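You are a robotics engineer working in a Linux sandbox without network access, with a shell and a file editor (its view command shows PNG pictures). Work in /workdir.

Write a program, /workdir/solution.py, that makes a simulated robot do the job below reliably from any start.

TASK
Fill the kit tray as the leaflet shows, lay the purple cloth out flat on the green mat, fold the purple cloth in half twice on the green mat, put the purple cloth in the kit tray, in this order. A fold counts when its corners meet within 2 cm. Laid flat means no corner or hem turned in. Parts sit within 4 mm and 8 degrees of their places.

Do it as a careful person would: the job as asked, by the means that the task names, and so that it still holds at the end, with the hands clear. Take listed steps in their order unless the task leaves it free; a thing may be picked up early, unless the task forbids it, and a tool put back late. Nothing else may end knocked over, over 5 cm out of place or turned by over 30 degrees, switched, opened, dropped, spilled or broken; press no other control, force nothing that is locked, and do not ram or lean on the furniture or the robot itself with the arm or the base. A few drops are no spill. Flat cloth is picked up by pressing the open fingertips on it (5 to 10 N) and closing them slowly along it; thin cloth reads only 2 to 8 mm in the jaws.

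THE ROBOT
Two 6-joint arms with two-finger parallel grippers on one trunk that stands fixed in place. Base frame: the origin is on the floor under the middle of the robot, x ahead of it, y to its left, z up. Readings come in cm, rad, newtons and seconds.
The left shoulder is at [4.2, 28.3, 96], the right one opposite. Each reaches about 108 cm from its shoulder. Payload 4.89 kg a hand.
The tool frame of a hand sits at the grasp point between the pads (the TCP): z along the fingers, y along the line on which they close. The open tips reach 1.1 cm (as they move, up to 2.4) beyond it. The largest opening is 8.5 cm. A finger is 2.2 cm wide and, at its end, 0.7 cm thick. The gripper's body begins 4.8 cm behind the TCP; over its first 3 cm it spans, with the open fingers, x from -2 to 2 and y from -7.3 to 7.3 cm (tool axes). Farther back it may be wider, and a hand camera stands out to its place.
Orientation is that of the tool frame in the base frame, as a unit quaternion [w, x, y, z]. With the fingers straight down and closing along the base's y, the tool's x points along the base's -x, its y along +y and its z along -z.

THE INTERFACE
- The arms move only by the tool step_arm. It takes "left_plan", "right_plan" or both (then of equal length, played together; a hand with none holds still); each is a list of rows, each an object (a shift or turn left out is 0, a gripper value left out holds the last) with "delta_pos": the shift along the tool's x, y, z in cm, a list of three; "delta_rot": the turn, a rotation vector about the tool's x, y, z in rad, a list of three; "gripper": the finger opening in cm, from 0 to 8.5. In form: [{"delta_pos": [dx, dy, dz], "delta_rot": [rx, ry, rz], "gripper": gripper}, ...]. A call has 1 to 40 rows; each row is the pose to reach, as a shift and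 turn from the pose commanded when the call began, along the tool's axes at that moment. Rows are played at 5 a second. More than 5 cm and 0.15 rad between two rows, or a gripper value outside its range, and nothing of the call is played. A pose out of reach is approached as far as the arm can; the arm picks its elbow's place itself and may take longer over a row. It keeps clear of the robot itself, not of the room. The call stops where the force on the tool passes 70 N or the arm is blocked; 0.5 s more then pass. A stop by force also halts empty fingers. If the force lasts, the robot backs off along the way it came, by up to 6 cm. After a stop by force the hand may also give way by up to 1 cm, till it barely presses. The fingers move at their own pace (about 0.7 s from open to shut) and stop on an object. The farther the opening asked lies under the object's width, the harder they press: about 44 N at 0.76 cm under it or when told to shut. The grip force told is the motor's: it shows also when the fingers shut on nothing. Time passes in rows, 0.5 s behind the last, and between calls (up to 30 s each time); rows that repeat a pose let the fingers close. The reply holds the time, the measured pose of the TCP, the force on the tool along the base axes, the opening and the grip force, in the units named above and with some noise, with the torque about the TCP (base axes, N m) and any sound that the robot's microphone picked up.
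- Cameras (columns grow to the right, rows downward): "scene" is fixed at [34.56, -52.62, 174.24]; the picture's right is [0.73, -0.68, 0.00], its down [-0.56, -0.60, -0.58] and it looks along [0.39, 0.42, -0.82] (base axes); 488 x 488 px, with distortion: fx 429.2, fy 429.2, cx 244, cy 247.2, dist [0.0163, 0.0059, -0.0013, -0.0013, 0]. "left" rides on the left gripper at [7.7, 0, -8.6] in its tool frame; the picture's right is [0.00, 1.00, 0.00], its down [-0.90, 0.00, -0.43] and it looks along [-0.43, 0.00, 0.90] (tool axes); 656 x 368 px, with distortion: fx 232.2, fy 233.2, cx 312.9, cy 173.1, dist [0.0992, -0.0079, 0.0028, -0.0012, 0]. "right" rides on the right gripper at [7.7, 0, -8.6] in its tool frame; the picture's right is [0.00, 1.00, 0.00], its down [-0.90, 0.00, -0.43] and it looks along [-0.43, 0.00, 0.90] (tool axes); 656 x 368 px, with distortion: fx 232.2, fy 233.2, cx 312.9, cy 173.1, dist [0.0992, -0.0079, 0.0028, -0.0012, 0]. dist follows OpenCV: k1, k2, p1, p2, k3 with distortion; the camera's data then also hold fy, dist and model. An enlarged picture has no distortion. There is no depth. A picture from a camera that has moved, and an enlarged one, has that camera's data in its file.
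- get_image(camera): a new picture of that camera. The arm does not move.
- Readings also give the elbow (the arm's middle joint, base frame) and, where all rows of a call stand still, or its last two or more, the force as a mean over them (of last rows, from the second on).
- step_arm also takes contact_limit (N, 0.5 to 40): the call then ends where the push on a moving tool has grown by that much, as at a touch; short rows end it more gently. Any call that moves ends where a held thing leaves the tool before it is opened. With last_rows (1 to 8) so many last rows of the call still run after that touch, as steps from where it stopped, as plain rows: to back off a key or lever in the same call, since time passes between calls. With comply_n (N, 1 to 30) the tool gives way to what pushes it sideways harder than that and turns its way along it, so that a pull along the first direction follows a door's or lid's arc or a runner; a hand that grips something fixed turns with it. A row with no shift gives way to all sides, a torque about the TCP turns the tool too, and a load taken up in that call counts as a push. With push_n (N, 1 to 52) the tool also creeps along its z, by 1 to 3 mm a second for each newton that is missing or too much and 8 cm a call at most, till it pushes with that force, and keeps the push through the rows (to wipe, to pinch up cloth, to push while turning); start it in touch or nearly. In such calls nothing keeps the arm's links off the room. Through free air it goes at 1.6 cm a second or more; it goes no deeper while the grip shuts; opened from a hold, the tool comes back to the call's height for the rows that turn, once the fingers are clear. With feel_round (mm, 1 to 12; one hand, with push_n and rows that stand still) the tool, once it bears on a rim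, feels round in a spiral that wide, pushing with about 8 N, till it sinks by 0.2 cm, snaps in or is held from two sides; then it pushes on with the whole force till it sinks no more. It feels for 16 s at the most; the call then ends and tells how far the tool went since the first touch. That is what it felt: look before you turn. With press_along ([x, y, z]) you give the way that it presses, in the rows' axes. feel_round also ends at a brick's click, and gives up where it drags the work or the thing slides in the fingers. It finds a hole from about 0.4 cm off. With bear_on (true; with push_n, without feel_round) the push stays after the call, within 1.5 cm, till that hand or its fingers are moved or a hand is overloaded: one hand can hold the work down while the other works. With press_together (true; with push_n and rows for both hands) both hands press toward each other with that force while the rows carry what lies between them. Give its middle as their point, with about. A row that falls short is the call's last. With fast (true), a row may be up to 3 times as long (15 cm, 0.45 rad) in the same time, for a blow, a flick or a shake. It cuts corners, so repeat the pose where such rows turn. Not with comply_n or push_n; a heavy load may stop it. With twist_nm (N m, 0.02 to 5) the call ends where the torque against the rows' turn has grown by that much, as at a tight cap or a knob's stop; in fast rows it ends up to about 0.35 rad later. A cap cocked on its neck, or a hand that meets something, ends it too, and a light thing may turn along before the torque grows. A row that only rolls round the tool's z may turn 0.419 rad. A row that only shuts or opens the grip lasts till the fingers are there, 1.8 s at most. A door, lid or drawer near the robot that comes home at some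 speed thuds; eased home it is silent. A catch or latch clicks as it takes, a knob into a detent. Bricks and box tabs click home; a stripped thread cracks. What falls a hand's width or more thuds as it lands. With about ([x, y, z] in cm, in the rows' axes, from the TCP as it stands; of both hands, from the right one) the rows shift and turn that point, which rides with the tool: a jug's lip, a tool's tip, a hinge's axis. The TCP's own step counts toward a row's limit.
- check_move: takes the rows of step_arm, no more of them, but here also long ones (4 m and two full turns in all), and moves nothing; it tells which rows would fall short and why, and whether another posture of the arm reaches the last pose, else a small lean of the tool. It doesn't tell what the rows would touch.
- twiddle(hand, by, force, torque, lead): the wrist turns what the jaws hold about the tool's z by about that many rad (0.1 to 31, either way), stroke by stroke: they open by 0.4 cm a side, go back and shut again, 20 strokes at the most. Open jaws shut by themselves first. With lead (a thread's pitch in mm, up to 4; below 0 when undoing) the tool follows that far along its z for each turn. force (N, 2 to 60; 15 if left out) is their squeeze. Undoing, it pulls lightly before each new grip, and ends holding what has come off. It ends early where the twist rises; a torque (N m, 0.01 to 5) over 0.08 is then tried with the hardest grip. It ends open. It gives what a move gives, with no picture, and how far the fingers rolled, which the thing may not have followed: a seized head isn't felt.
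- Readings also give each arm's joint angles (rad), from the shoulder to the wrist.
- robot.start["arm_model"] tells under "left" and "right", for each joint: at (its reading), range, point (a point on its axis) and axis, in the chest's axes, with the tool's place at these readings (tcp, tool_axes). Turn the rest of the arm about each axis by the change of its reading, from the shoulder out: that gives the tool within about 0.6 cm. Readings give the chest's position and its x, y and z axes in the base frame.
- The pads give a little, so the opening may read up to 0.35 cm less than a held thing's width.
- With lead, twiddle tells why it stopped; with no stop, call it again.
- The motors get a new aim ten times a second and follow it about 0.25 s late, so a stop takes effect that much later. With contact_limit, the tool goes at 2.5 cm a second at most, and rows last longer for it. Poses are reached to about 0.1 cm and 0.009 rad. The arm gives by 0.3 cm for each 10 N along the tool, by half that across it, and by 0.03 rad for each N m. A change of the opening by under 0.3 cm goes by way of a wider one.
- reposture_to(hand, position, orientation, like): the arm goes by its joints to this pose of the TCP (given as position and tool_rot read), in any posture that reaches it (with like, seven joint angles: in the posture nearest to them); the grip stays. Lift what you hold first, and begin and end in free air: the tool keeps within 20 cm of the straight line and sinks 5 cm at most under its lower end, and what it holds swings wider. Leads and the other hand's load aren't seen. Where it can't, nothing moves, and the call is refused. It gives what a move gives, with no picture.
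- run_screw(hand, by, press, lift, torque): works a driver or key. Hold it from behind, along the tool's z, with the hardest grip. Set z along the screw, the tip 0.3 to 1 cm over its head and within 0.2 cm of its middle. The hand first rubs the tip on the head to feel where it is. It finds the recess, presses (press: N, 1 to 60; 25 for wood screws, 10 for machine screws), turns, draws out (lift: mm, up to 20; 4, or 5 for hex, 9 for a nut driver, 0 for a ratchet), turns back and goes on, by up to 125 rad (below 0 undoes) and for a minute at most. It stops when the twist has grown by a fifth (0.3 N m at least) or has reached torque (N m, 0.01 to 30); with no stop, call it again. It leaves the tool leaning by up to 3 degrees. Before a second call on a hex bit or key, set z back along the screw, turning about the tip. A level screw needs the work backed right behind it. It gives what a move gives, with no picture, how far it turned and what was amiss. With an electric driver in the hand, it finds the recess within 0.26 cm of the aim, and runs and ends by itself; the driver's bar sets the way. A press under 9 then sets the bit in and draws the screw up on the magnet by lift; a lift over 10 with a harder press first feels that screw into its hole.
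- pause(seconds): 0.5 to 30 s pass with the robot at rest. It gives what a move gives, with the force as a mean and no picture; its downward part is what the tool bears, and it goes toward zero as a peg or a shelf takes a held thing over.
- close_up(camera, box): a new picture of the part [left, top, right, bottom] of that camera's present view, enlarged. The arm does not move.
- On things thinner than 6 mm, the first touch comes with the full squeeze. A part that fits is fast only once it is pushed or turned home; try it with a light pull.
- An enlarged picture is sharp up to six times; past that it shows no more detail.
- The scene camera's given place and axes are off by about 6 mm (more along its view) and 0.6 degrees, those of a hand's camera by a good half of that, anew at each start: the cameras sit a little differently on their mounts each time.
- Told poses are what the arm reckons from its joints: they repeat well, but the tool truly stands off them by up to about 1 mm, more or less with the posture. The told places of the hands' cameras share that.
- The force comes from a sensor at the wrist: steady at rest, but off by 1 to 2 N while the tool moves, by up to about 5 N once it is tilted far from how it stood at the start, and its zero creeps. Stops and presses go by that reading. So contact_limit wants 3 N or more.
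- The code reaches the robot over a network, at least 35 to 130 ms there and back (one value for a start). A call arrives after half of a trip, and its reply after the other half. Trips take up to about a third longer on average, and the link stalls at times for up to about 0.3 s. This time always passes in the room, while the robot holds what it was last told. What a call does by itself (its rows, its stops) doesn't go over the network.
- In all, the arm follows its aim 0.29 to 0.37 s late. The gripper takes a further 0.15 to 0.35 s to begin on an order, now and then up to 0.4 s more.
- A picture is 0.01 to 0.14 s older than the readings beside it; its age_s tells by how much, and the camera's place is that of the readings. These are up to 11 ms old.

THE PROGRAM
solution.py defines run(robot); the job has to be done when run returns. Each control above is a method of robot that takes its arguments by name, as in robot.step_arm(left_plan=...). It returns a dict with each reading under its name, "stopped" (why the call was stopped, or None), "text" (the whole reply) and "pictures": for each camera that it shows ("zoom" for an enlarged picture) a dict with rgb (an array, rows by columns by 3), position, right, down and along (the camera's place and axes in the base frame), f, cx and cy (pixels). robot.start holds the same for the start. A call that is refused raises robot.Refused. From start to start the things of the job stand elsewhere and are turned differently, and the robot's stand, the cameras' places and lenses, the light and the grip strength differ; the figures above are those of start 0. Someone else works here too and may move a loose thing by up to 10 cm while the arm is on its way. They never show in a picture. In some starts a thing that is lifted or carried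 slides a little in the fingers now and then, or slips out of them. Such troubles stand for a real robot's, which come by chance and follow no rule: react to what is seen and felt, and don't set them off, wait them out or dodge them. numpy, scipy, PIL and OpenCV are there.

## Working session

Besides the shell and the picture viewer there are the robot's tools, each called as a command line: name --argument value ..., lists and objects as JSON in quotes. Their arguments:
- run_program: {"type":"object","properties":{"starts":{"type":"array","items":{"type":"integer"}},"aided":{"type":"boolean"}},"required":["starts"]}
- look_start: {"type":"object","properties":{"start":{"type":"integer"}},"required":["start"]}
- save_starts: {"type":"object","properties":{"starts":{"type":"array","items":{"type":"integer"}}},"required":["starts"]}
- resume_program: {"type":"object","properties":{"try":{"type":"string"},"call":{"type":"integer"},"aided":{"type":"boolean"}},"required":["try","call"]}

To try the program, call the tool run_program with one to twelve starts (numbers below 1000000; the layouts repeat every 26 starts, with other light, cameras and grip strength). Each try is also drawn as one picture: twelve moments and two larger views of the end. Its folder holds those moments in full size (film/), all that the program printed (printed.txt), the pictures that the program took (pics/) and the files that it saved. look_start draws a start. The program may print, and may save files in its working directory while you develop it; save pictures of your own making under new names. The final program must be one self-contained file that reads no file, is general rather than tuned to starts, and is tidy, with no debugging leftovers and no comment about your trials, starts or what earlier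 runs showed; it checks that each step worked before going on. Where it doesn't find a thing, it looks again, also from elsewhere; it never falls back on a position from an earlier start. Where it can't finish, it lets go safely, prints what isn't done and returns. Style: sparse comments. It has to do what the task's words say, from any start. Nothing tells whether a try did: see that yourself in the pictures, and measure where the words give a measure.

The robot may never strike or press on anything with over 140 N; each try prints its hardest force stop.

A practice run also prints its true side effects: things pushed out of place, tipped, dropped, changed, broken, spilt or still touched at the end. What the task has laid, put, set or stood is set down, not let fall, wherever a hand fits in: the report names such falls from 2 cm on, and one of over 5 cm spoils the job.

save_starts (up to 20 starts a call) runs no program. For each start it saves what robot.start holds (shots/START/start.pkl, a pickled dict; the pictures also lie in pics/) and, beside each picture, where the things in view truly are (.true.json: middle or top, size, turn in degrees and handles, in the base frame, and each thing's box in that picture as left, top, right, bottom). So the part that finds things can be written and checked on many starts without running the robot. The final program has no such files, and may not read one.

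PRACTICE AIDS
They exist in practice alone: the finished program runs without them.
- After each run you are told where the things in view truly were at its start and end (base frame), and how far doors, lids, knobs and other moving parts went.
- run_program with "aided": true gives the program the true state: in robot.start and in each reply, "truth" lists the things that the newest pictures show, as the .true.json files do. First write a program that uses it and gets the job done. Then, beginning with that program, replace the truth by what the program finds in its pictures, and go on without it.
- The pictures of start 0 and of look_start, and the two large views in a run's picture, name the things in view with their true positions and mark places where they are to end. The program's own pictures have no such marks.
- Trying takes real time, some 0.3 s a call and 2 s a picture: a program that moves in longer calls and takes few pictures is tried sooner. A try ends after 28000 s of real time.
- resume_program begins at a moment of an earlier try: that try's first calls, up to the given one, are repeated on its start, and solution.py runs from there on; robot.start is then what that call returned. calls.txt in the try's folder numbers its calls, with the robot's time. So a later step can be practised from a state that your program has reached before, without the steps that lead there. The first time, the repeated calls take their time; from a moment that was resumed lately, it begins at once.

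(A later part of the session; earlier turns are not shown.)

View /workdir/tmp/m0.png

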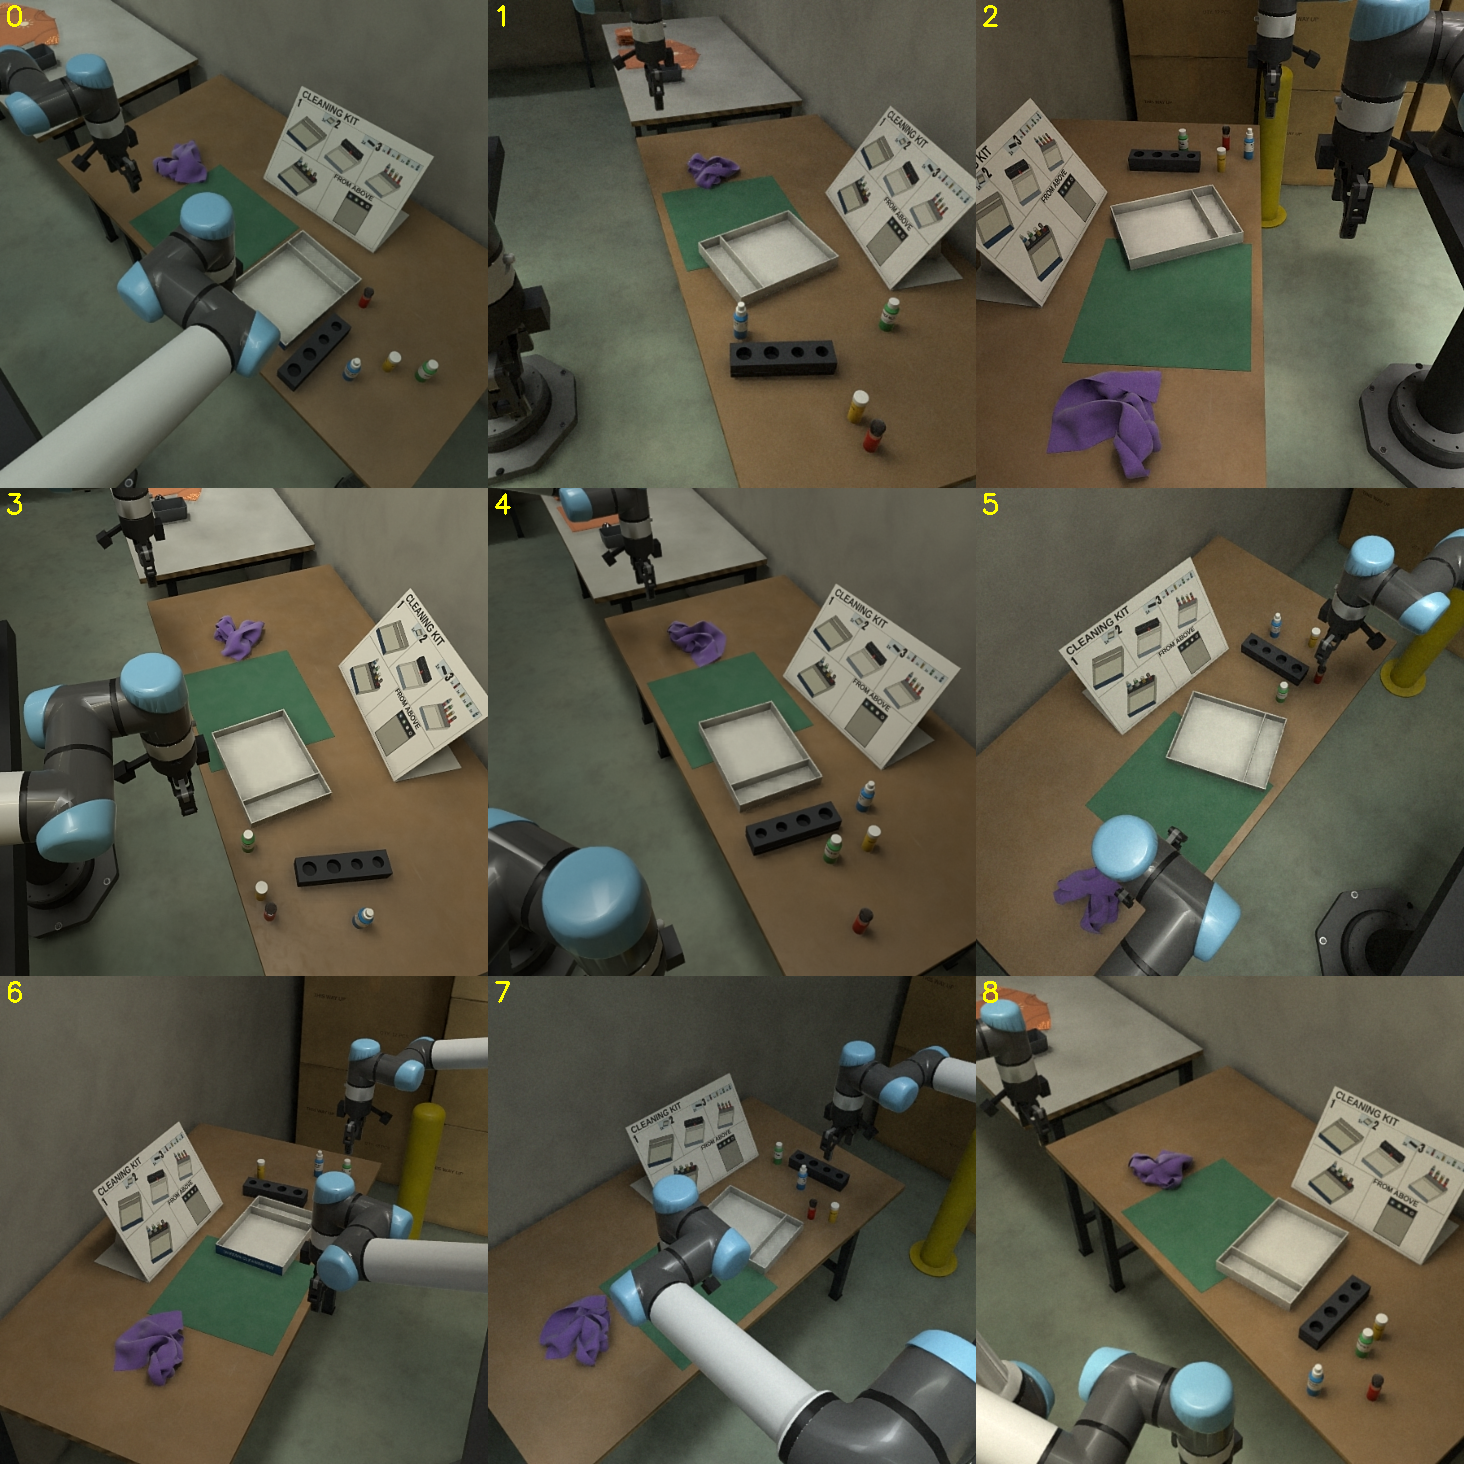

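View /workdir/tmp/m1.png

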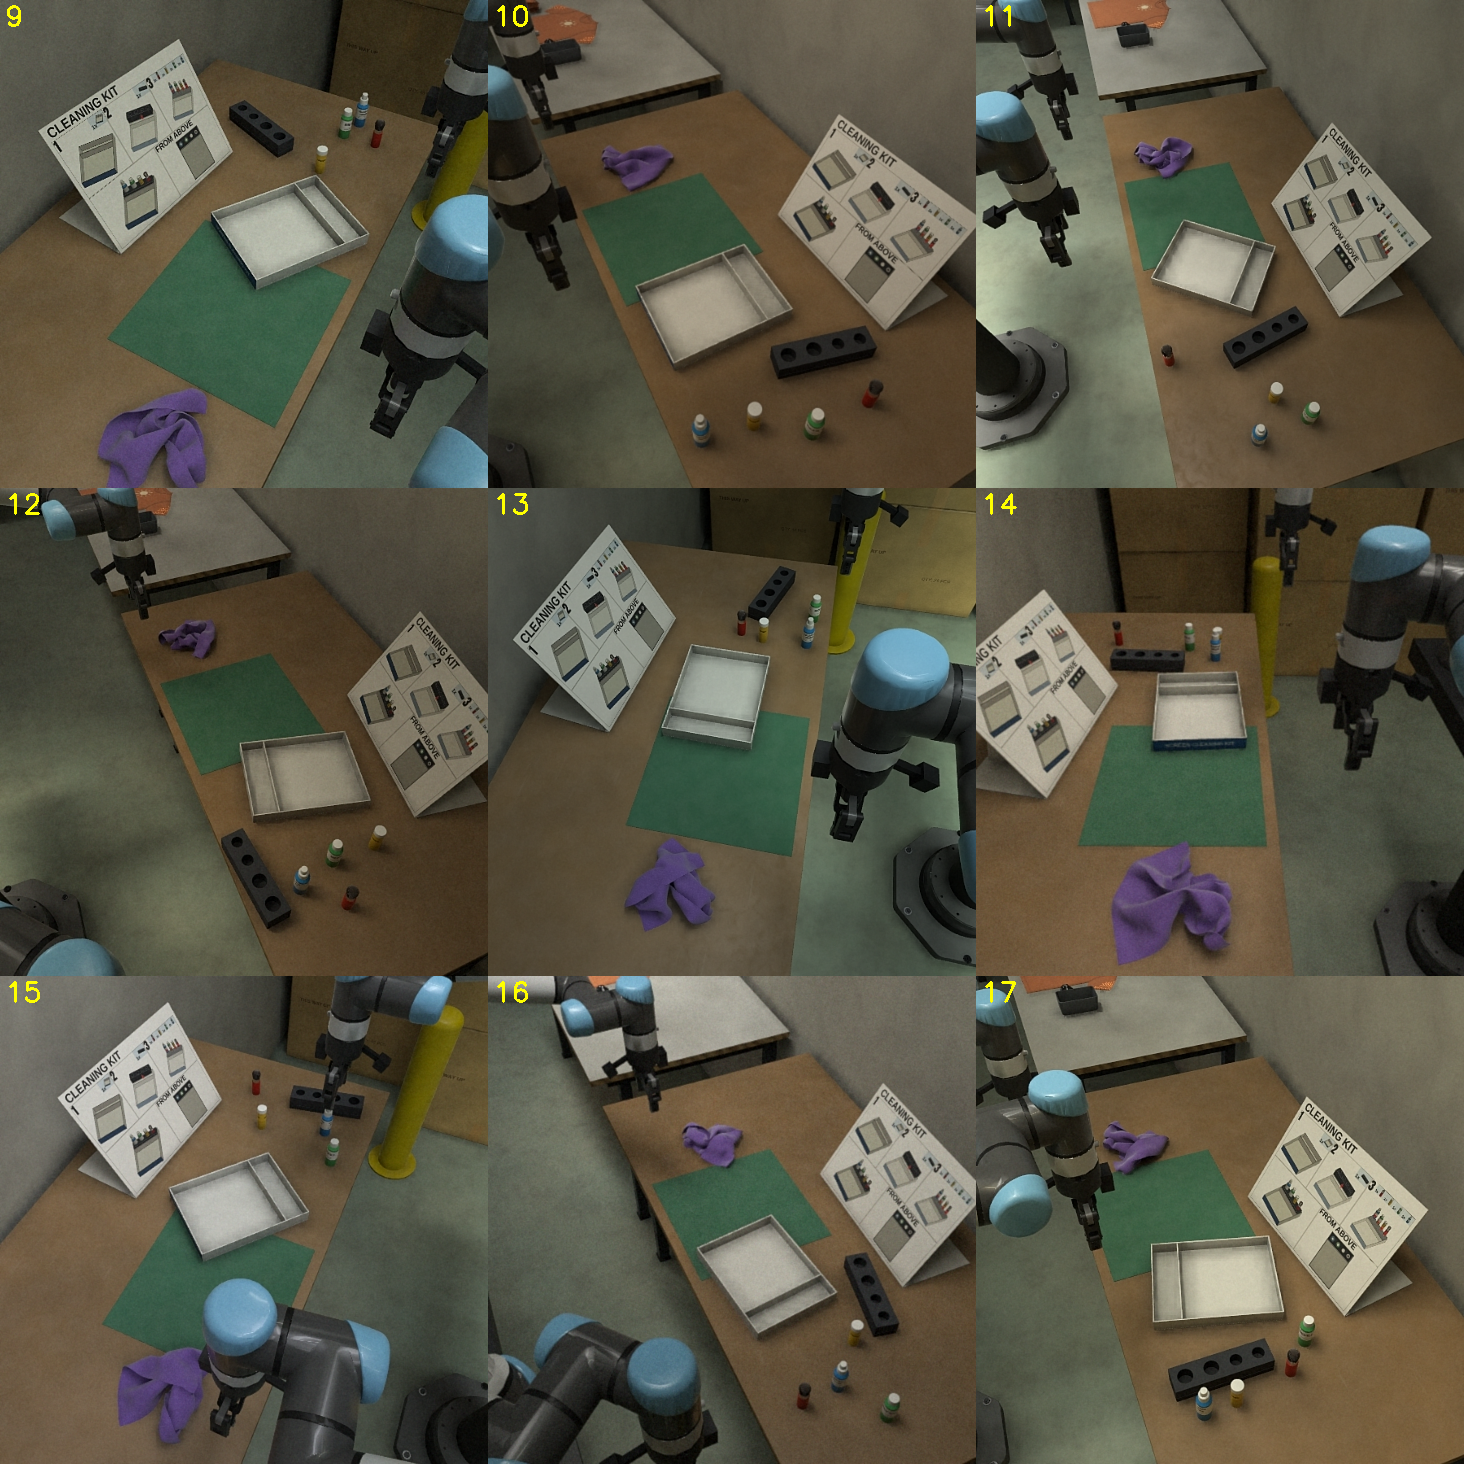

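View /workdir/tmp/m2.png

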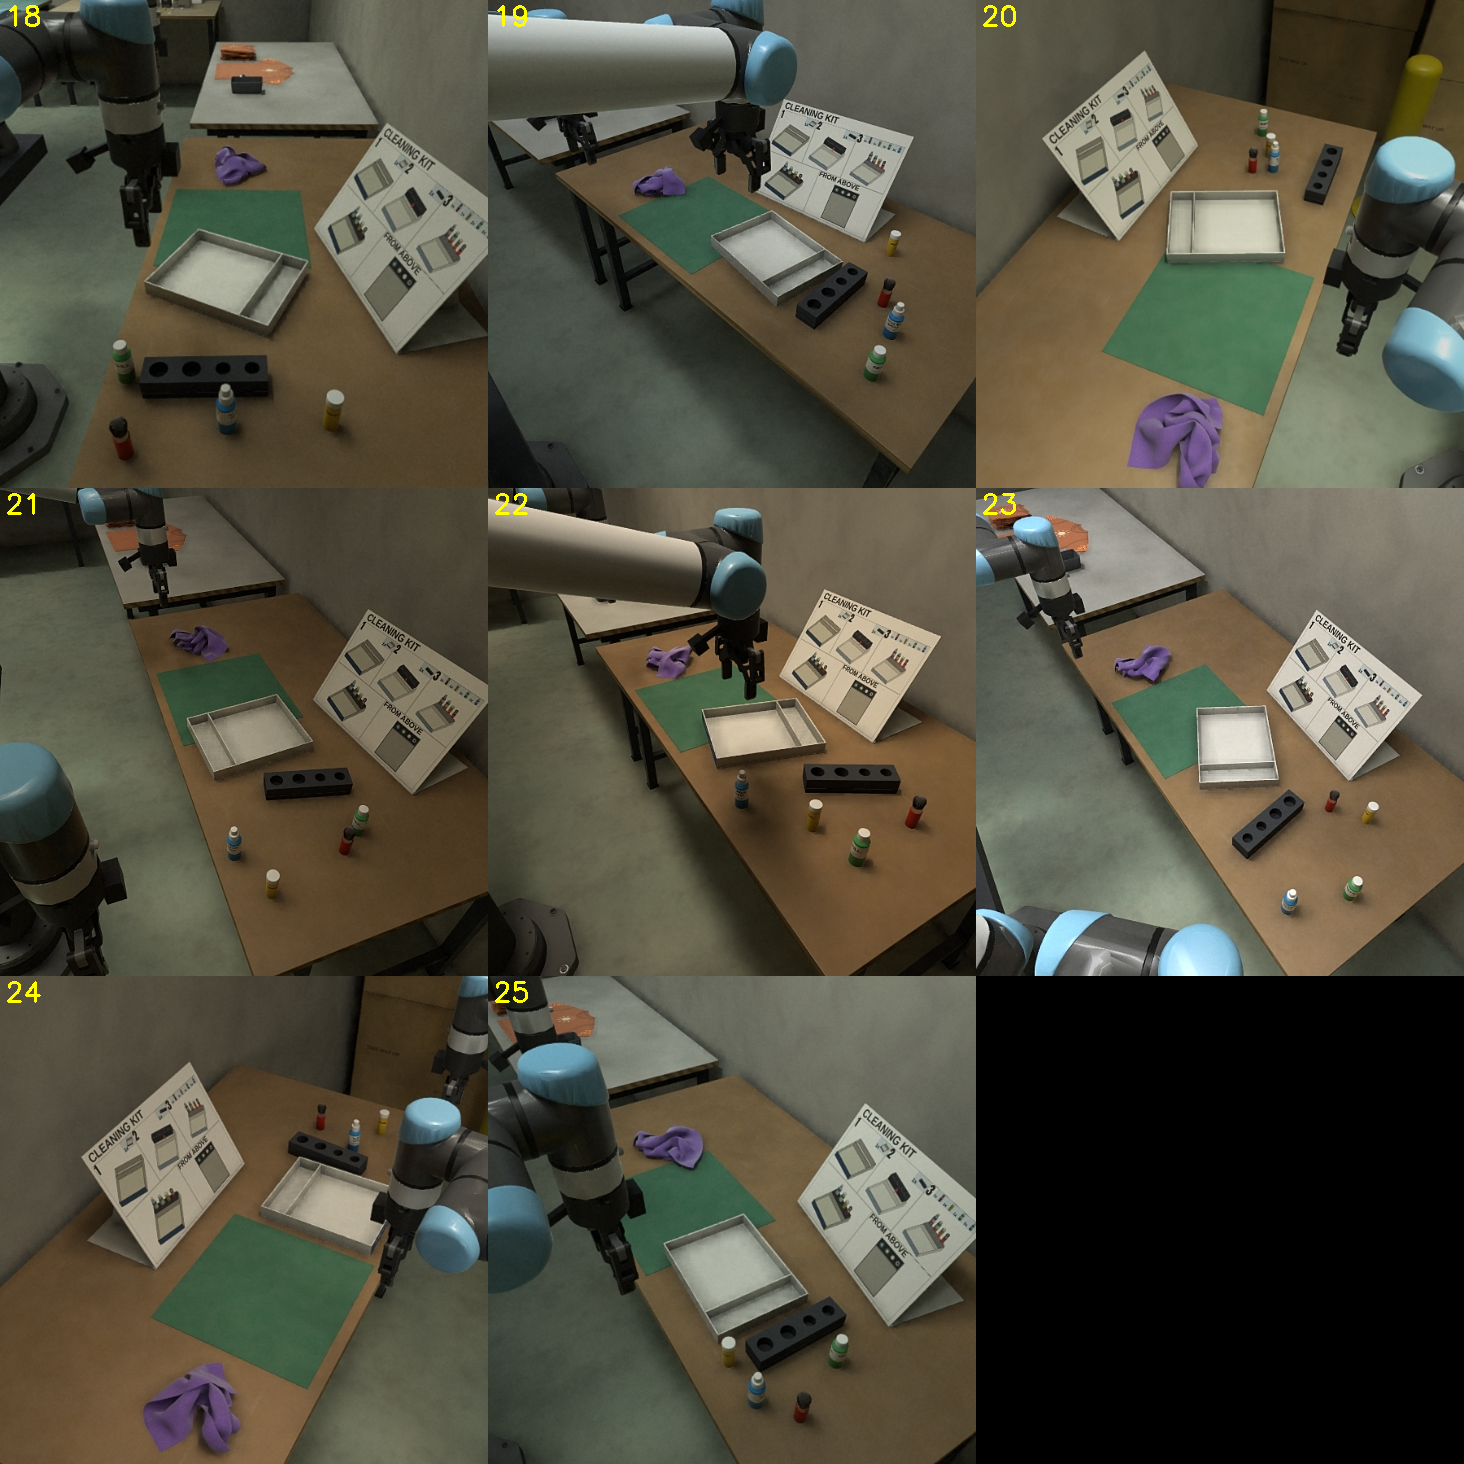

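```bash
cd /workdir && cat > solution.py <<'E'
import numpy as np, time
def run(robot):
    print([a for a in dir(robot) if not a.startswith('_')])
    print(robot.start.keys())
    t=time.time()
    r=robot.close_up(camera='scene', box=[255,80,440,265])
    print(time.time()-t)
    print(r['text']); print({k:(v.shape if hasattr(v,'shape') else v) for k,v in r['pictures']['zoom'].items()})
    r=robot.close_up(camera='scene', box=[275,110,360,195])
    r=robot.close_up(camera='scene', box=[345,130,430,215])
    r=robot.close_up(camera='scene', box=[315,170,400,255])
    r=robot.close_up(camera='scene', box=[270,270,450,450])
    r=robot.close_up(camera='scene', box=[140,120,222,202])
    r=robot.close_up(camera='right', box=[160,140,420,350])
    print(r['text']); print({k:(v.shape if hasattr(v,'shape') else v) for k,v in r['pictures']['zoom'].items()})
    r=robot.get_image(camera='left')
    print(r['text'], r.keys())
    r=robot.step_arm(left_plan=[{'delta_pos':[0,0,-3]}])
    print(r['text'], r.keys(), r['pictures'].keys())
    print(r.get('truth'))
    r=robot.check_move(left_plan=[{'delta_pos':[-80,0,0]}])
    print(r)
E
```

```text
(no output)
```

run_program --starts '[0]' --aided true

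```text
start 0: the program ran to its end; ended at 2 s after 10 calls; force stops 0; side effects: none; picture: runs/004_start0/film.png
truly, at the start (base frame, cm): kit tray middle [83.1, -19.6, 75.7], turned -91.0 degrees; foam block middle [73.5, -35.4, 76.1], turned 2.0 degrees; blue spray bottle middle [75.7, -44.5, 78.8], turned -178.0 degrees; green refill bottle middle [88.0, -56.2, 78.1], turned -105.0 degrees; yellow swab tube middle [83.8, -49.5, 77.6], turned -94.0 degrees; red lens brush middle [93.0, -35.1, 77.9], turned -154.0 degrees; purple cloth middle [89.0, 36.3, 76.1], its own corners [[81.7, 40.1, 74.2], [86.6, 35.3, 74.1], [83.1, 32.3, 75.7], [95.0, 47.4, 74.1]], 24% lying open; green mat top [81.5, 11.5, 74.2], turned -90.0 degrees; kit tray top [80.1, -19.5, 74.3], turned -91.0 degrees
truly, at the end (base frame, cm): kit tray middle [83.1, -19.6, 75.7], turned -91.0 degrees; foam block middle [73.5, -35.4, 76.1], turned 2.0 degrees; blue spray bottle middle [75.7, -44.5, 78.8], turned -178.0 degrees; green refill bottle middle [88.0, -56.2, 78.1], turned -105.0 degrees; yellow swab tube middle [83.8, -49.5, 77.6], turned -94.0 degrees; red lens brush middle [93.0, -35.1, 77.9], turned -154.0 degrees; purple cloth middle [89.0, 36.3, 76.1], its own corners [[81.7, 40.1, 74.2], [86.6, 35.3, 74.1], [83.1, 32.3, 75.7], [95.0, 47.4, 74.1]], 24% lying open; green mat top [81.5, 11.5, 74.2], turned -90.0 degrees; kit tray top [80.1, -19.5, 74.3], turned -91.0 degrees
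 [88.0, -56.2, 78.1], 'size': [3.0, 3.0, 8.3], 'yaw': -105.0, 'tilt': 0, 'foot_top_z': [74.0, 82.3]}, {'name': 'yellow swab tube', 'centre': [83.8, -49.5, 77.6], 'size': [2.6, 2.6, 7.2], 'yaw': -94.0, 'tilt': 0, 'foot_top_z': [74.0, 81.2]}, {'name': 'red lens brush', 'centre': [93.0, -35.1, 77.9], 'size': [2.4, 2.4, 7.9], 'yaw': -154.0, 'tilt': 0, 'foot_top_z': [74.0, 81.9]}, {'name': 'purple cloth', 'centre': [89.0, 36.3, 76.1], 'corners': [[90.6, 26.1, 75.6], [98.9, 41.9, 75.5], [82.6, 42.8, 75.8], [83.1, 32.3, 75.7]], 'top_z': 80.2, 'own_corners': [[81.7, 40.1, 74.2], [86.6, 35.3, 74.1], [83.1, 32.3, 75.7], [95.0, 47.4, 74.1]], 'lies_open': 0.24}, {'name': 'green mat', 'top': [81.5, 11.5, 74.2], 'size': [36.0, 36.0], 'yaw': -90.0}, {'name': 'kit tray', 'top': [80.1, -19.5, 74.3], 'size': [20.8, 21.2], 'yaw': -91.0}]
{'stopped': None, 'text': 'left hand would fall short: row 1 (row 1: joint 3 at its end (1 is at the shoulder); short by 52.8 cm and 0.0 rad; no clear posture reaches the last pose from here)', 'left hand would fall short': 'row 1 (row 1: joint 3 at its end (1 is at the shoulder); short by 52.8 cm and 0.0 rad; no clear posture reaches the last pose from here)', 'truth': [{'name': 'kit tray', 'centre': [83.1, -19.6, 75.7], 'size': [21.6, 28.0, 3.4], 'yaw': -91.0, 'tilt': 0, 'foot_top_z': [74.0, 77.4]}, {'name': 'foam block', 'centre': [73.5, -35.4, 76.1], 'size': [20.7, 5.4, 4.2], 'yaw': 2.0, 'tilt': 0, 'foot_top_z': [74.0, 78.2]}, {'name': 'blue spray bottle', 'centre': [75.7, -44.5, 78.8], 'size': [3.0, 3.0, 9.7], 'yaw': -178.0, 'tilt': 0, 'foot_top_z': [74.0, 83.7]}, {'name': 'green refill bottle', 'centre': [88.0, -56.2, 78.1], 'size': [3.0, 3.0, 8.3], 'yaw': -105.0, 'tilt': 0, 'foot_top_z': [74.0, 82.3]}, {'name': 'yellow swab tube', 'centre': [83.8, -49.5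, 77.6], 'size': [2.6, 2.6, 7.2], 'yaw': -94.0, 'tilt': 0, 'foot_top_z': [74.0, 81.2]}, {'name': 'red lens brush', 'centre': [93.0, -35.1, 77.9], 'size': [2.4, 2.4, 7.9], 'yaw': -154.0, 'tilt': 0, 'foot_top_z': [74.0, 81.9]}, {'name': 'purple cloth', 'centre': [89.0, 36.3, 76.1], 'corners': [[90.6, 26.1, 75.6], [98.9, 41.9, 75.5], [82.6, 42.8, 75.8], [83.1, 32.3, 75.7]], 'top_z': 80.2, 'own_corners': [[81.7, 40.1, 74.2], [86.6, 35.3, 74.1], [83.1, 32.3, 75.7], [95.0, 47.4, 74.1]], 'lies_open': 0.24}, {'name': 'green mat', 'top': [81.5, 11.5, 74.2], 'size': [36.0, 36.0], 'yaw': -90.0}, {'name': 'kit tray', 'top': [80.1, -19.5, 74.3], 'size': [20.8, 21.2], 'yaw': -91.0}], 'pictures': {}}
```

```bash
cd /workdir/runs/004_start0 && ls -R . | head -60 && cut -c1-900 printed.txt && cat calls.txt
```

```text
.:
calls.txt
film
film.png
pics
printed.txt
solution.py

./film:
00_0s.png
01_0s.png
02_0s.png
03_0s.png
04_0s.png
05_0s.png
06_2s.png
07_2s.png
08_2s.png
09_2s.png
10_2s.png
11_2s.png

./pics:
000_left.json
000_left.png
000_right.json
000_right.png
000_scene.json
000_scene.png
001_zoom.json
001_zoom.png
002_zoom.json
002_zoom.png
003_zoom.json
003_zoom.png
004_zoom.json
004_zoom.png
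005_zoom.json
005_zoom.png
006_zoom.json
006_zoom.png
007_zoom.json
007_zoom.png
008_left.json
008_left.png
['Refused', 'start']
dict_keys(['stopped', 'text', 'time_s', 'left_position', 'left_tool_rot', 'left_contact_force', 'left_torque', 'left_opening', 'left_grip_force', 'left_joint angles', 'left_elbow', 'right_position', 'right_tool_rot', 'right_contact_force', 'right_torque', 'right_opening', 'right_grip_force', 'right_joint angles', 'right_elbow', 'chest position', 'chest axes', 'truth', 'pictures', 'arm_model'])
0.9648480415344238
2.64 times; it has an f, cx and cy of its own
{'position': (3,), 'right': (3,), 'down': (3,), 'along': (3,), 'f': 1134.3, 'cx': -29.3, 'cy': 440.4, 'age_s': 0.107, 'rgb': (488, 488, 3)}
1.87 times; it has an f, cx and cy of its own
{'position': (3,), 'right': (3,), 'down': (3,), 'along': (3,), 'f': 433.7, 'cx': 366.9, 'cy': 61.4, 'age_s': 0.046, 'rgb': (373, 656, 3)}
taken dict_keys(['stopped', 'text', 'taken', 'truth', 'pictures'])
time_s: 1.5
left_position: [63.23, 21.15, 102.32]
left_tool_rot: [0.001, 0.0, 1.0, 0.0]
left_contact_force: [-0.1, 0.3, -0.5]
left_torque: [-0.05, -0.01, -0.01]
left_opening: 8.51
left_grip_force: 0.1
left_joint angles: [0.127, 0.276, 0.0, 1.562, 1.84, 1.571, 0.127]
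left_elbow: [17.41, 39.8, 136.9]
right_position: [57.28, -20.49, 99.07]
right_tool_rot: [0.0, 0.0, 1.0, 0.0]
right_contact_force: [0.0, 0.2, -0.5]
right_torque: [-0.02, 0.0, 0.01]
right_opening: 8.51
right_grip_force: 0.2
right_joint angles: [0.154, 0.178, 0.0, 1.772, 1.951, 1.571, 0.154]
right_elbow: [13.41, -40.2, 137.8]
left joints allow a turn about the tool's z of: [3.142, -2.793]
chest position: [0.0, -0.01, 95.99]
chest axes: [[1.0, 0.0, 0.0], [0.0, 1.0, 0.0], [0.0, 0.0, 1.0]] dict_keys(['stopped', 'text', 'time_s', 'left_position', 'left_tool_rot', 'left_contact_force', 'left_torque', 'left_opening', 'left_grip_force', 'left_joint angles', 'left_elbow', 'right_position', 'right_tool_rot', 'right_contact_force', 'right_torque', 'right_opening', 'right_grip_force', 'right_joint angles', 'right_elbow', "left joints allow a turn about the tool's z of", 'chest position', 'chest axes', 'truth', 'pictures']) dict_keys([])
[{'name': 'kit tray', 'centre': [83.1, -19.6, 75.7], 'size': [21.6, 28.0, 3.4], 'yaw': -91.0, 'tilt': 0, 'foot_top_z': [74.0, 77.4]}, {'name': 'foam block', 'centre': [73.5, -35.4, 76.1], 'size': [20.7, 5.4, 4.2], 'yaw': 2.0, 'tilt': 0, 'foot_top_z': [74.0, 78.2]}, {'name': 'blue spray bottle', 'centre': [75.7, -44.5, 78.8], 'size': [3.0, 3.0, 9.7], 'yaw': -178.0, 'tilt': 0, 'foot_top_z': [74.0, 83.7]}, {'name': 'green refill bottle', 'centre': [88.0, -56.2, 78.1], 'size': [3.0, 3.0, 8.3], 'yaw': -105.0, 'tilt': 0, 'foot_top_z': [74.0, 82.3]}, {'name': 'yellow swab tube', 'centre': [83.8, -49.5, 77.6], 'size': [2.6, 2.6, 7.2], 'yaw': -94.0, 'tilt': 0, 'foot_top_z': [74.0, 81.2]}, {'name': 'red lens brush', 'centre': [93.0, -35.1, 77.9], 'size': [2.4, 2.4, 7.9], 'yaw': -154.0, 'tilt': 0, 'foot_top_z': [74.0, 81.9]}, {'name': 'purple cloth', 'centre': [89.0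, 36.3, 76.1], 'corners': [[90.6,
{'stopped': None, 'text': 'left hand would fall short: row 1 (row 1: joint 3 at its end (1 is at the shoulder); short by 52.8 cm and 0.0 rad; no clear posture reaches the last pose from here)', 'left hand would fall short': 'row 1 (row 1: joint 3 at its end (1 is at the shoulder); short by 52.8 cm and 0.0 rad; no clear posture reaches the last pose from here)', 'truth': [{'name': 'kit tray', 'centre': [83.1, -19.6, 75.7], 'size': [21.6, 28.0, 3.4], 'yaw': -91.0, 'tilt': 0, 'foot_top_z': [74.0, 77.4]}, {'name': 'foam block', 'centre': [73.5, -35.4, 76.1], 'size': [20.7, 5.4, 4.2], 'yaw': 2.0, 'tilt': 0, 'foot_top_z': [74.0, 78.2]}, {'name': 'blue spray bottle', 'centre': [75.7, -44.5, 78.8], 'size': [3.0, 3.0, 9.7], 'yaw': -178.0, 'tilt': 0, 'foot_top_z': [74.0, 83.7]}, {'name': 'green refill bottle', 'centre': [88.0, -56.2, 78.1], 'size': [3.0, 3.0, 8.3], 'yaw': -105.0, 'tilt': 0, 'foot_
1 0.1 s close_up
2 0.1 s close_up
3 0.2 s close_up
4 0.3 s close_up
5 0.3 s close_up
6 0.4 s close_up
7 0.5 s close_up
8 0.6 s get_image
9 1.5 s step_arm
10 1.5 s check_move
```

```bash
cd /workdir/runs/004_start0/pics && python3 -c "
import cv2,numpy as np
a=[cv2.imread(f'00{i}_zoom.png') for i in range(1,7)]
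cv2.imwrite('/workdir/tmp/a.png',np.vstack([np.hstack(a[:3]),np.hstack(a[3:])]))"
```

```text
(no output)
```

View /workdir/tmp/a.png

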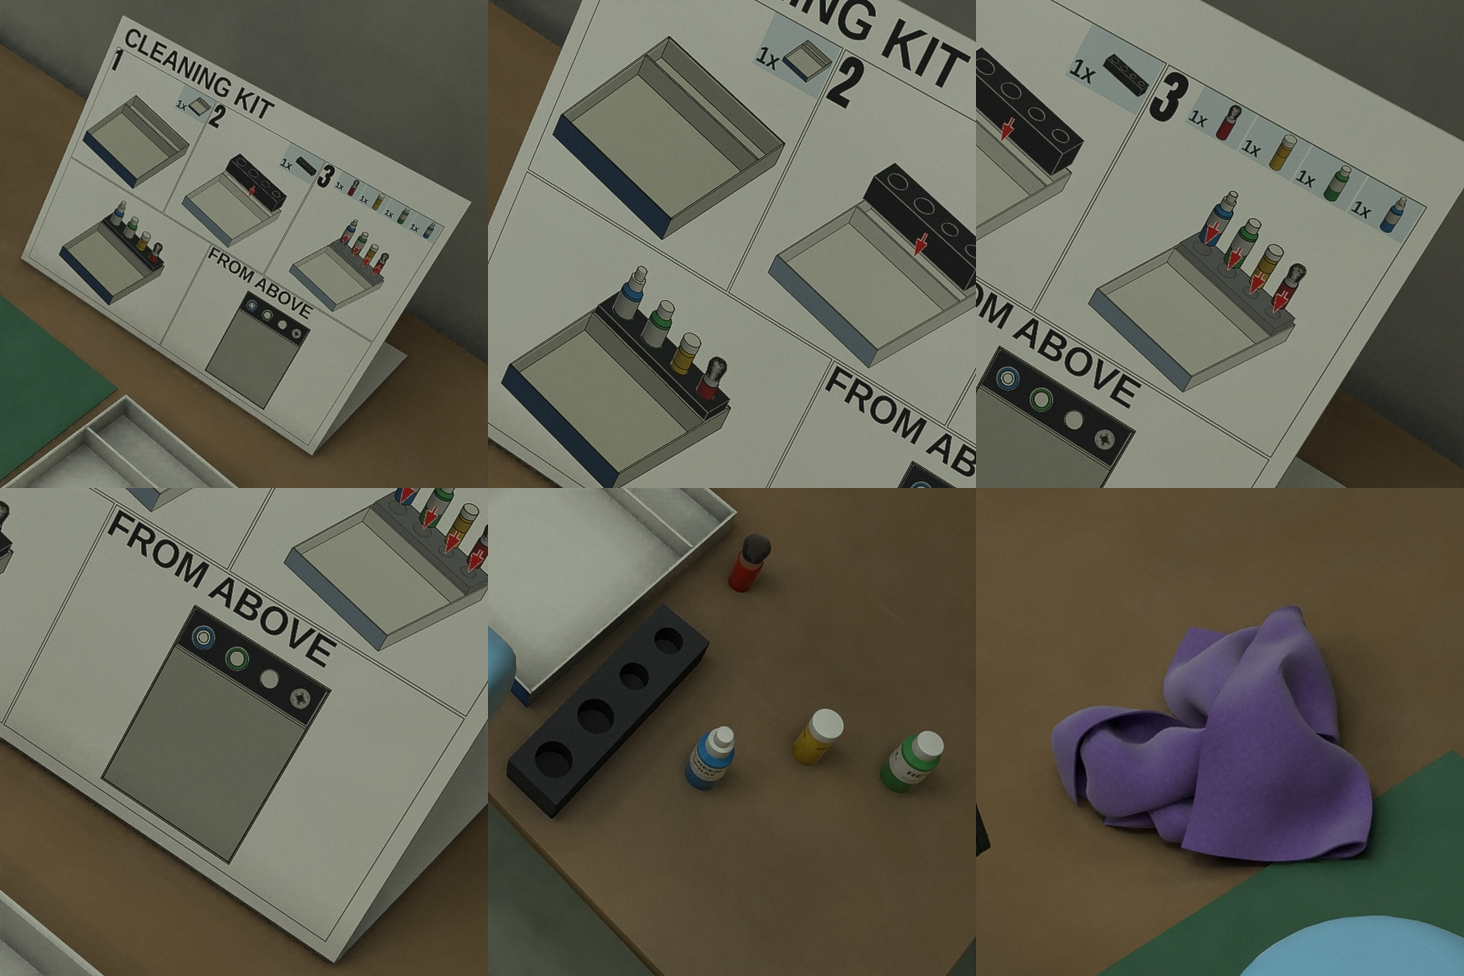

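View /workdir/runs/004_start0/pics/007_zoom.png

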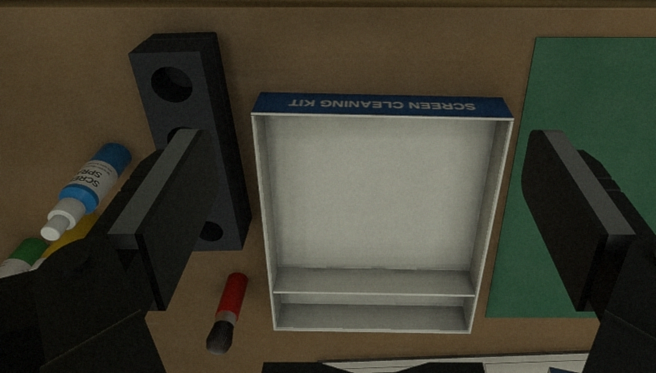

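```bash
cd /workdir && python3 - <<'E'
import json,numpy as np,pickle
for s in range(26):
    t=json.load(open(f'/workdir/shots/{s}/pics/000_scene.true.json'))['things']
    c=[x for x in t if x['name']=='purple cloth'][0]
    o=np.array(c['own_corners'])
    print(s,[round(float(np.linalg.norm(o[i]-o[(i+1)%4])),1) for i in range(4)],[round(float(np.linalg.norm(o[i]-o[i+2])),1) for i in range(2)], o[:,2])
print(set(x['name'] for s in range(26) for c in ['scene','left','right'] for x in json.load(open(f'/workdir/shots/{s}/pics/000_{c}.true.json'))['things']))
for s in range(5):
    d=pickle.load(open(f'shots/{s}/start.pkl','rb'))
    for c in ('left','right'):
        p=d['pictures'][c]; print(s,c,p['f'],p['fy'],p['cx'],p['cy'],p['dist'], p['position']-d[c+'_position'], p['along'])
E
```

```text
0 [6.9, 4.9, 19.3, 15.2] [8.1, 14.7] [74.2 74.1 75.7 74.1]
1 [9.1, 4.4, 17.4, 14.0] [9.5, 13.4] [74.7 74.1 74.6 74.1]
2 [8.0, 5.7, 19.1, 17.4] [11.4, 14.0] [74.1 74.1 74.1 74.1]
3 [8.6, 5.5, 18.2, 13.3] [10.9, 12.8] [74.8 74.1 74.1 74.1]
4 [8.5, 13.4, 25.0, 16.2] [21.2, 14.7] [74.9 74.2 74.4 74.1]
5 [6.2, 4.4, 19.2, 16.4] [10.1, 16.1] [75.6 74.1 74.4 74.1]
6 [8.5, 15.8, 24.7, 13.7] [24.4, 14.0] [74.5 74.2 74.3 74.1]
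7 [8.1, 8.7, 19.2, 13.6] [15.9, 12.4] [75.5 74.1 76.5 74.1]
8 [9.4, 5.7, 16.0, 12.8] [11.2, 12.2] [74.5 74.1 78.8 74.1]
9 [8.9, 5.7, 19.2, 14.8] [12.3, 13.6] [74.8 74.1 74.1 74.1]
10 [8.2, 6.0, 22.0, 18.7] [13.9, 18.4] [74.1 74.2 75.6 74.1]
11 [9.5, 6.3, 20.0, 17.0] [13.4, 14.4] [74.4 74.1 76.4 74.1]
12 [7.1, 4.4, 18.3, 14.9] [10.6, 14.5] [74.2 74.4 74.1 74.1]
13 [9.1, 4.5, 16.7, 12.9] [10.3, 12.3] [74.6 74.3 74.1 74.1]
14 [8.8, 13.1, 24.7, 17.8] [21.6, 16.1] [75.1 74.1 74.7 74.3]
15 [7.1, 5.1, 15.7, 12.1] [9.1, 13.3] [74.1 74.1 78.9 74.1]
16 [8.7, 5.1, 16.9, 12.1] [11.5, 11.8] [74.9 74.3 75.5 74.1]
17 [8.3, 5.1, 16.5, 12.8] [10.7, 11.4] [74.7 74.1 74.4 74.1]
18 [8.2, 6.5, 16.7, 12.9] [8.2, 10.8] [75.  74.3 75.8 74.1]
19 [7.8, 4.6, 17.2, 13.8] [9.4, 12.7] [74.1 74.1 75.6 74.1]
20 [8.3, 4.9, 18.1, 14.9] [10.5, 13.7] [75.2 74.1 76.3 74.1]
21 [7.2, 12.9, 22.5, 17.9] [19.1, 14.6] [75.5 74.1 74.1 74.1]
22 [8.0, 6.9, 19.9, 15.6] [10.7, 13.0] [74.7 74.1 74.1 74.1]
23 [8.3, 5.5, 19.2, 18.1] [10.5, 14.7] [74.1 74.1 77.4 74.1]
24 [10.1, 3.9, 17.0, 12.6] [10.8, 13.6] [75.6 74.3 76.  74.1]
25 [9.2, 14.8, 25.8, 17.2] [22.4, 13.8] [74.3 74.1 75.4 74.1]
{'purple cloth', 'green mat', 'kit tray', 'yellow swab tube', 'foam block', 'green refill bottle', 'red lens brush', 'blue spray bottle'}
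0 left 232.2 233.2 312.9 173.1 [ 0.0992 -0.0079  0.0028 -0.0012  0.    ] [-7.64  0.01  8.71] [ 4.311e-01 -6.000e-04 -9.022e-01]
0 right 232.2 233.2 312.9 173.1 [ 0.0992 -0.0079  0.0028 -0.0012  0.    ] [-7.63 -0.1   8.62] [ 4.302e-01 -8.000e-04 -9.028e-01]
1 left 232.2 233.2 312.9 173.1 [ 0.0992 -0.0079  0.0028 -0.0012  0.    ] [-7.65  0.04  8.72] [ 4.291e-01  1.000e-04 -9.033e-01]
1 right 232.2 233.2 312.9 173.1 [ 0.0992 -0.0079  0.0028 -0.0012  0.    ] [-7.61 -0.03  8.64] [ 4.290e-01 -3.000e-04 -9.033e-01]
2 left 232.2 233.2 312.9 173.1 [ 0.0992 -0.0079  0.0028 -0.0012  0.    ] [-7.66  0.    8.52] [ 4.318e-01 -1.000e-04 -9.020e-01]
2 right 232.2 233.2 312.9 173.1 [ 0.0992 -0.0079  0.0028 -0.0012  0.    ] [-7.72  0.07  8.6 ] [ 4.317e-01 -1.000e-04 -9.020e-01]
3 left 232.2 233.2 312.9 173.1 [ 0.0992 -0.0079  0.0028 -0.0012  0.    ] [-7.63  0.01  8.71] [ 4.317e-01  9.000e-04 -9.021e-01]
3 right 232.2 233.2 312.9 173.1 [ 0.0992 -0.0079  0.0028 -0.0012  0.    ] [-7.59 -0.04  8.61] [ 4.309e-01  2.000e-04 -9.024e-01]
4 left 232.2 233.2 312.9 173.1 [ 0.0992 -0.0079  0.0028 -0.0012  0.    ] [-7.7   0.06  8.75] [ 4.283e-01 -3.000e-04 -9.036e-01]
4 right 232.2 233.2 312.9 173.1 [ 0.0992 -0.0079  0.0028 -0.0012  0.    ] [-7.56  0.05  8.63] [ 4.277e-01 -8.000e-04 -9.040e-01]
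```

```bash
mkdir -p /workdir/src && cd /workdir/src && cat > base.py <<'E'
import numpy as np
import cv2
from scipy.optimize import least_squares
from scipy.spatial.transform import Rotation

HANDS = ("left", "right")
UP = np.array([0.0, 0.0, 1.0])


def unit(v):
    v = np.asarray(v, float)
    return v / max(np.linalg.norm(v), 1e-9)


def turn(vector):
    return cv2.Rodrigues(np.asarray(vector, float))[0]


def turn_vector(matrix):
    return Rotation.from_matrix(matrix).as_rotvec()


def heading(angle):
    return np.array([np.cos(angle), np.sin(angle), 0.0])


def wrap(angle, period=2 * np.pi):
    return (angle + period / 2) % period - period / 2


def at(xy, z):
    return np.array([xy[0], xy[1], z], float)


def down_pose(yaw=0.0, lean=0.0, toward=None):
    """Fingers down, the camera behind them as seen along yaw; the tips lean toward a heading."""
    toward = yaw if toward is None else toward
    return turn(-lean * heading(toward + np.pi / 2)) @ turn(yaw * UP) @ np.diag([-1.0, 1.0, -1.0])


class Camera:
    def __init__(self, picture):
        self.rgb = picture["rgb"]
        self.position = np.array(picture["position"], float)
        self.axes = np.column_stack([picture["right"], picture["down"], picture["along"]]).astype(float)
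        self.matrix = np.array([[picture["f"], 0, picture["cx"]], [0, picture.get("fy", picture["f"]), picture["cy"]], [0, 0, 1.0]])
        self.dist = np.array(picture.get("dist", np.zeros(5)), float)

    def project(self, points):
        local = (np.asarray(points, float) - self.position) @ self.axes
        depth = np.maximum(local[..., 2], 1e-3)
        x, y = local[..., 0] / depth, local[..., 1] / depth
        if self.dist.any():
            k1, k2, p1, p2, k3 = self.dist
            r2 = np.minimum(x * x + y * y, 4.0)
            gain = 1 + r2 * (k1 + r2 * (k2 + r2 * k3))
            x, y = x * gain + 2 * p1 * x * y + p2 * (r2 + 2 * x * x), y * gain + p1 * (r2 + 2 * y * y) + 2 * p2 * x * y
        return np.stack([x * self.matrix[0, 0] + self.matrix[0, 2], y * self.matrix[1, 1] + self.matrix[1, 2]], -1)

    def rays(self, pixels):
        pixels = np.asarray(pixels, float)
        flat = cv2.undistortPoints(pixels.reshape(-1, 1, 2), self.matrix, self.dist).reshape(-1, 2)
        rays = np.column_stack([flat, np.ones(len(flat))]) @ self.axes.T
        return (rays / np.linalg.norm(rays, axis=1, keepdims=True)).reshape(pixels.shape[:-1] + (3,))

    def on_level(self, pixels, z):
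        rays = self.rays(pixels)
        return self.position + rays * ((z - self.position[2]) / np.minimum(rays[..., 2:], -1e-3))


class Kinematics:
    def __init__(self, model, chest):
        self.used = [i for i, axis in enumerate(model["axis"]) if np.any(axis)]
        self.zero = np.array(model["at"])[self.used]
        self.range = np.array(model["range"])[self.used]
        self.points = np.array(model["point"])[self.used] + chest
        self.axes = np.array([unit(model["axis"][i]) for i in self.used])
        self.tcp = np.array(model["tcp"]) + chest
        self.tool = Rotation.from_matrix(np.array(model["tool_axes"]).T).as_matrix()

    def forward(self, q):
        rot, shift = np.eye(3), np.zeros(3)
        points, axes = [], []
        for point, axis, angle in zip(self.points, self.axes, q - self.zero):
            points.append(rot @ point + shift)
            axes.append(rot @ axis)
            rot = rot @ turn(axis * angle)
            shift = points[-1] - rot @ point
        return rot @ self.tcp + shift, rot @ self.tool, np.array(points), np.array(axes)

    def solve(self, q, position, rot):
        """Joint angles near q for a pose, or None."""
        q = q.copy()
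        for _ in range(25):
            p, r, points, axes = self.forward(q)
            miss = np.concatenate([(position - p) / 30, cv2.Rodrigues(rot @ r.T)[0].ravel()])
            if np.linalg.norm(miss) < 2e-3:
                return q
            jacobian = np.vstack([np.cross(axes, p - points).T / 30, axes.T])
            step = jacobian.T @ np.linalg.solve(jacobian @ jacobian.T + 1e-4 * np.eye(6), miss)
            q = np.clip(q + step * min(1.0, 0.4 / np.abs(step).max()), self.range[:, 0] + 0.03, self.range[:, 1] - 0.03)
        return None


class Body:
    def __init__(self, robot):
        self.robot = robot
        self.state = dict(robot.start)
        self.model = {}
        self.last = None

    def p(self, hand):
        return np.array(self.state[hand + "_position"], float)

    def r(self, hand):
        w, x, y, z = self.state[hand + "_tool_rot"]
        return Rotation.from_quat([x, y, z, w]).as_matrix()

    def force(self, hand):
        return np.array(self.state[hand + "_contact_force"], float)

    def opening(self, hand):
        return self.state[hand + "_opening"]

    def step(self, **arguments):
        reply = self.robot.step_arm(**arguments)
        self.state.update(reply)
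        self.last = reply
        return reply["stopped"]

    def play(self, paths, **options):
        """paths: per hand, rows of (position, rotation, opening or None) in the base frame."""
        count = max(len(rows) for rows in paths.values())
        for first in range(0, count, 40):
            plans = {}
            for hand, rows in paths.items():
                p, r = self.p(hand), self.r(hand)
                plan = []
                for i in range(first, min(first + 40, count)):
                    position, rot, grip = rows[min(i, len(rows) - 1)]
                    row = {"delta_pos": (r.T @ (position - p)).tolist(), "delta_rot": turn_vector(r.T @ rot).tolist()}
                    if grip is not None:
                        row["gripper"] = float(grip)
                    plan.append(row)
                plans[hand + "_plan"] = plan
            stopped = self.step(**plans, **options)
            if stopped:
                return stopped
        return None

    def move(self, goals, speed=20.0, **options):
        """goals: per hand, a list of (position, rotation, opening); None keeps a value."""
        paths = {hand: [] for hand in goals}
        now = {hand: (self.p(hand), self.r(hand)) for hand in goals}
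        for leg in range(max(len(g) for g in goals.values())):
            ends, count = {}, 1
            for hand, legs in goals.items():
                position, rot, grip = legs[min(leg, len(legs) - 1)]
                position = now[hand][0] if position is None else np.asarray(position, float)
                rot = now[hand][1] if rot is None else rot
                spin = turn_vector(now[hand][1].T @ rot)
                ends[hand] = position, rot, grip, spin
                count = max(count, int(np.ceil(np.linalg.norm(position - now[hand][0]) * 5 / speed)), int(np.ceil(np.linalg.norm(spin) / 0.13)))
            for hand, (position, rot, grip, spin) in ends.items():
                p, r = now[hand]
                paths[hand] += [(p + (position - p) * i / count, r @ turn(spin * i / count), grip) for i in range(1, count + 1)]
                now[hand] = position, rot
        return self.play(paths, **options)

    def go(self, hand, position=None, rot=None, grip=None, **options):
        return self.move({hand: [(position, rot, grip)]}, **options)

    def picture(self, camera, box=None):
        if box is None:
            self.last = self.robot.get_image(camera=camera)
            return Camera(self.last["pictures"][camera])
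        self.last = self.robot.close_up(camera=camera, box=[int(round(v)) for v in box])
        return Camera(self.last["pictures"]["zoom"])
E
cat > dbg.py <<'E'

import time
T0 = time.time()
def truth(b, name):
    return [t for t in b.state['truth'] if t['name'] == name][0]
def say(b, *a, hands=HANDS):
    s = b.state
    print(f"[{time.time()-T0:6.1f}|{s['time_s']:6.1f}]", *a, '| stop', s['stopped'], *[f"\n      {h[0]} p{s[h+'_position']} F{s[h+'_contact_force']} o{s[h+'_opening']} g{s[h+'_grip_force']}" for h in hands])
def zoom_at(b, cam, point, half):
    c = Camera(b.robot.start['pictures']['scene']) if cam == 'scene' else b.picture(cam)
    px = c.project(point)
    rad = half * c.matrix[0, 0] / np.linalg.norm(point - c.position)
    h, w = c.rgb.shape[:2]
    x0 = np.clip(px[0] - rad, 0, max(w - 2 * rad, 0)); y0 = np.clip(px[1] - rad, 0, max(h - 2 * rad, 0))
    return b.picture(cam, [x0, y0, min(x0 + 2 * rad, w), min(y0 + 2 * rad, h)])
E
cat > exp1.py <<'E'

def run(robot):
    b = Body(robot)
    c = truth(b, 'purple cloth'); print(c)
    b.go('right', [60, -30, 105])
    corner = np.array(c['own_corners'][3]); mid = np.array(c['centre'])
    d = unit(at(mid - corner, 0))
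    yaw = wrap(np.arctan2(d[1], d[0]), np.pi)
    g = corner + 2.0 * d
    R = down_pose(yaw, 0.15, 0)
    b.go('left', at(g, 90), R, 4.0); say(b, 'above')
    b.picture('left')
    b.go('left', at(g, 78)); say(b, 'near')
    b.picture('left')
    b.go('left', at(g, 74), speed=2.5, contact_limit=5); say(b, 'touch'); print(b.last['text'])
    b.step(left_plan=[{}] * 3); say(b, 'still')
    b.picture('left')
    b.step(left_plan=[{'gripper': float(v)} for v in np.linspace(3.6, 0, 10)] + [{}] * 3, push_n=6); say(b, 'pinched'); print(b.last['text'])
    b.picture('left')
    zoom_at(b, 'scene', mid, 25)
    b.go('left', b.p('left') + 10 * UP, speed=10); say(b, 'lifted')
    zoom_at(b, 'scene', mid, 25); print(truth(b, 'purple cloth'))
    b.go('left', [80, 25, 122], down_pose(0, 0.5), speed=15); say(b, 'hang')
    b.picture('left')
    b.picture('scene')
    b.step(left_plan=[{}] * 10); say(b, 'still')
    print(truth(b, 'purple cloth'))
    b.go('right', [72, -15, 105], down_pose(np.pi / 2, 1.0)); say(b, 'view')
    b.picture('right')
    print(truth(b, 'purple cloth'))
E
cat base.py dbg.py exp1.py > ../solution.py
```

```text
(no output)
```

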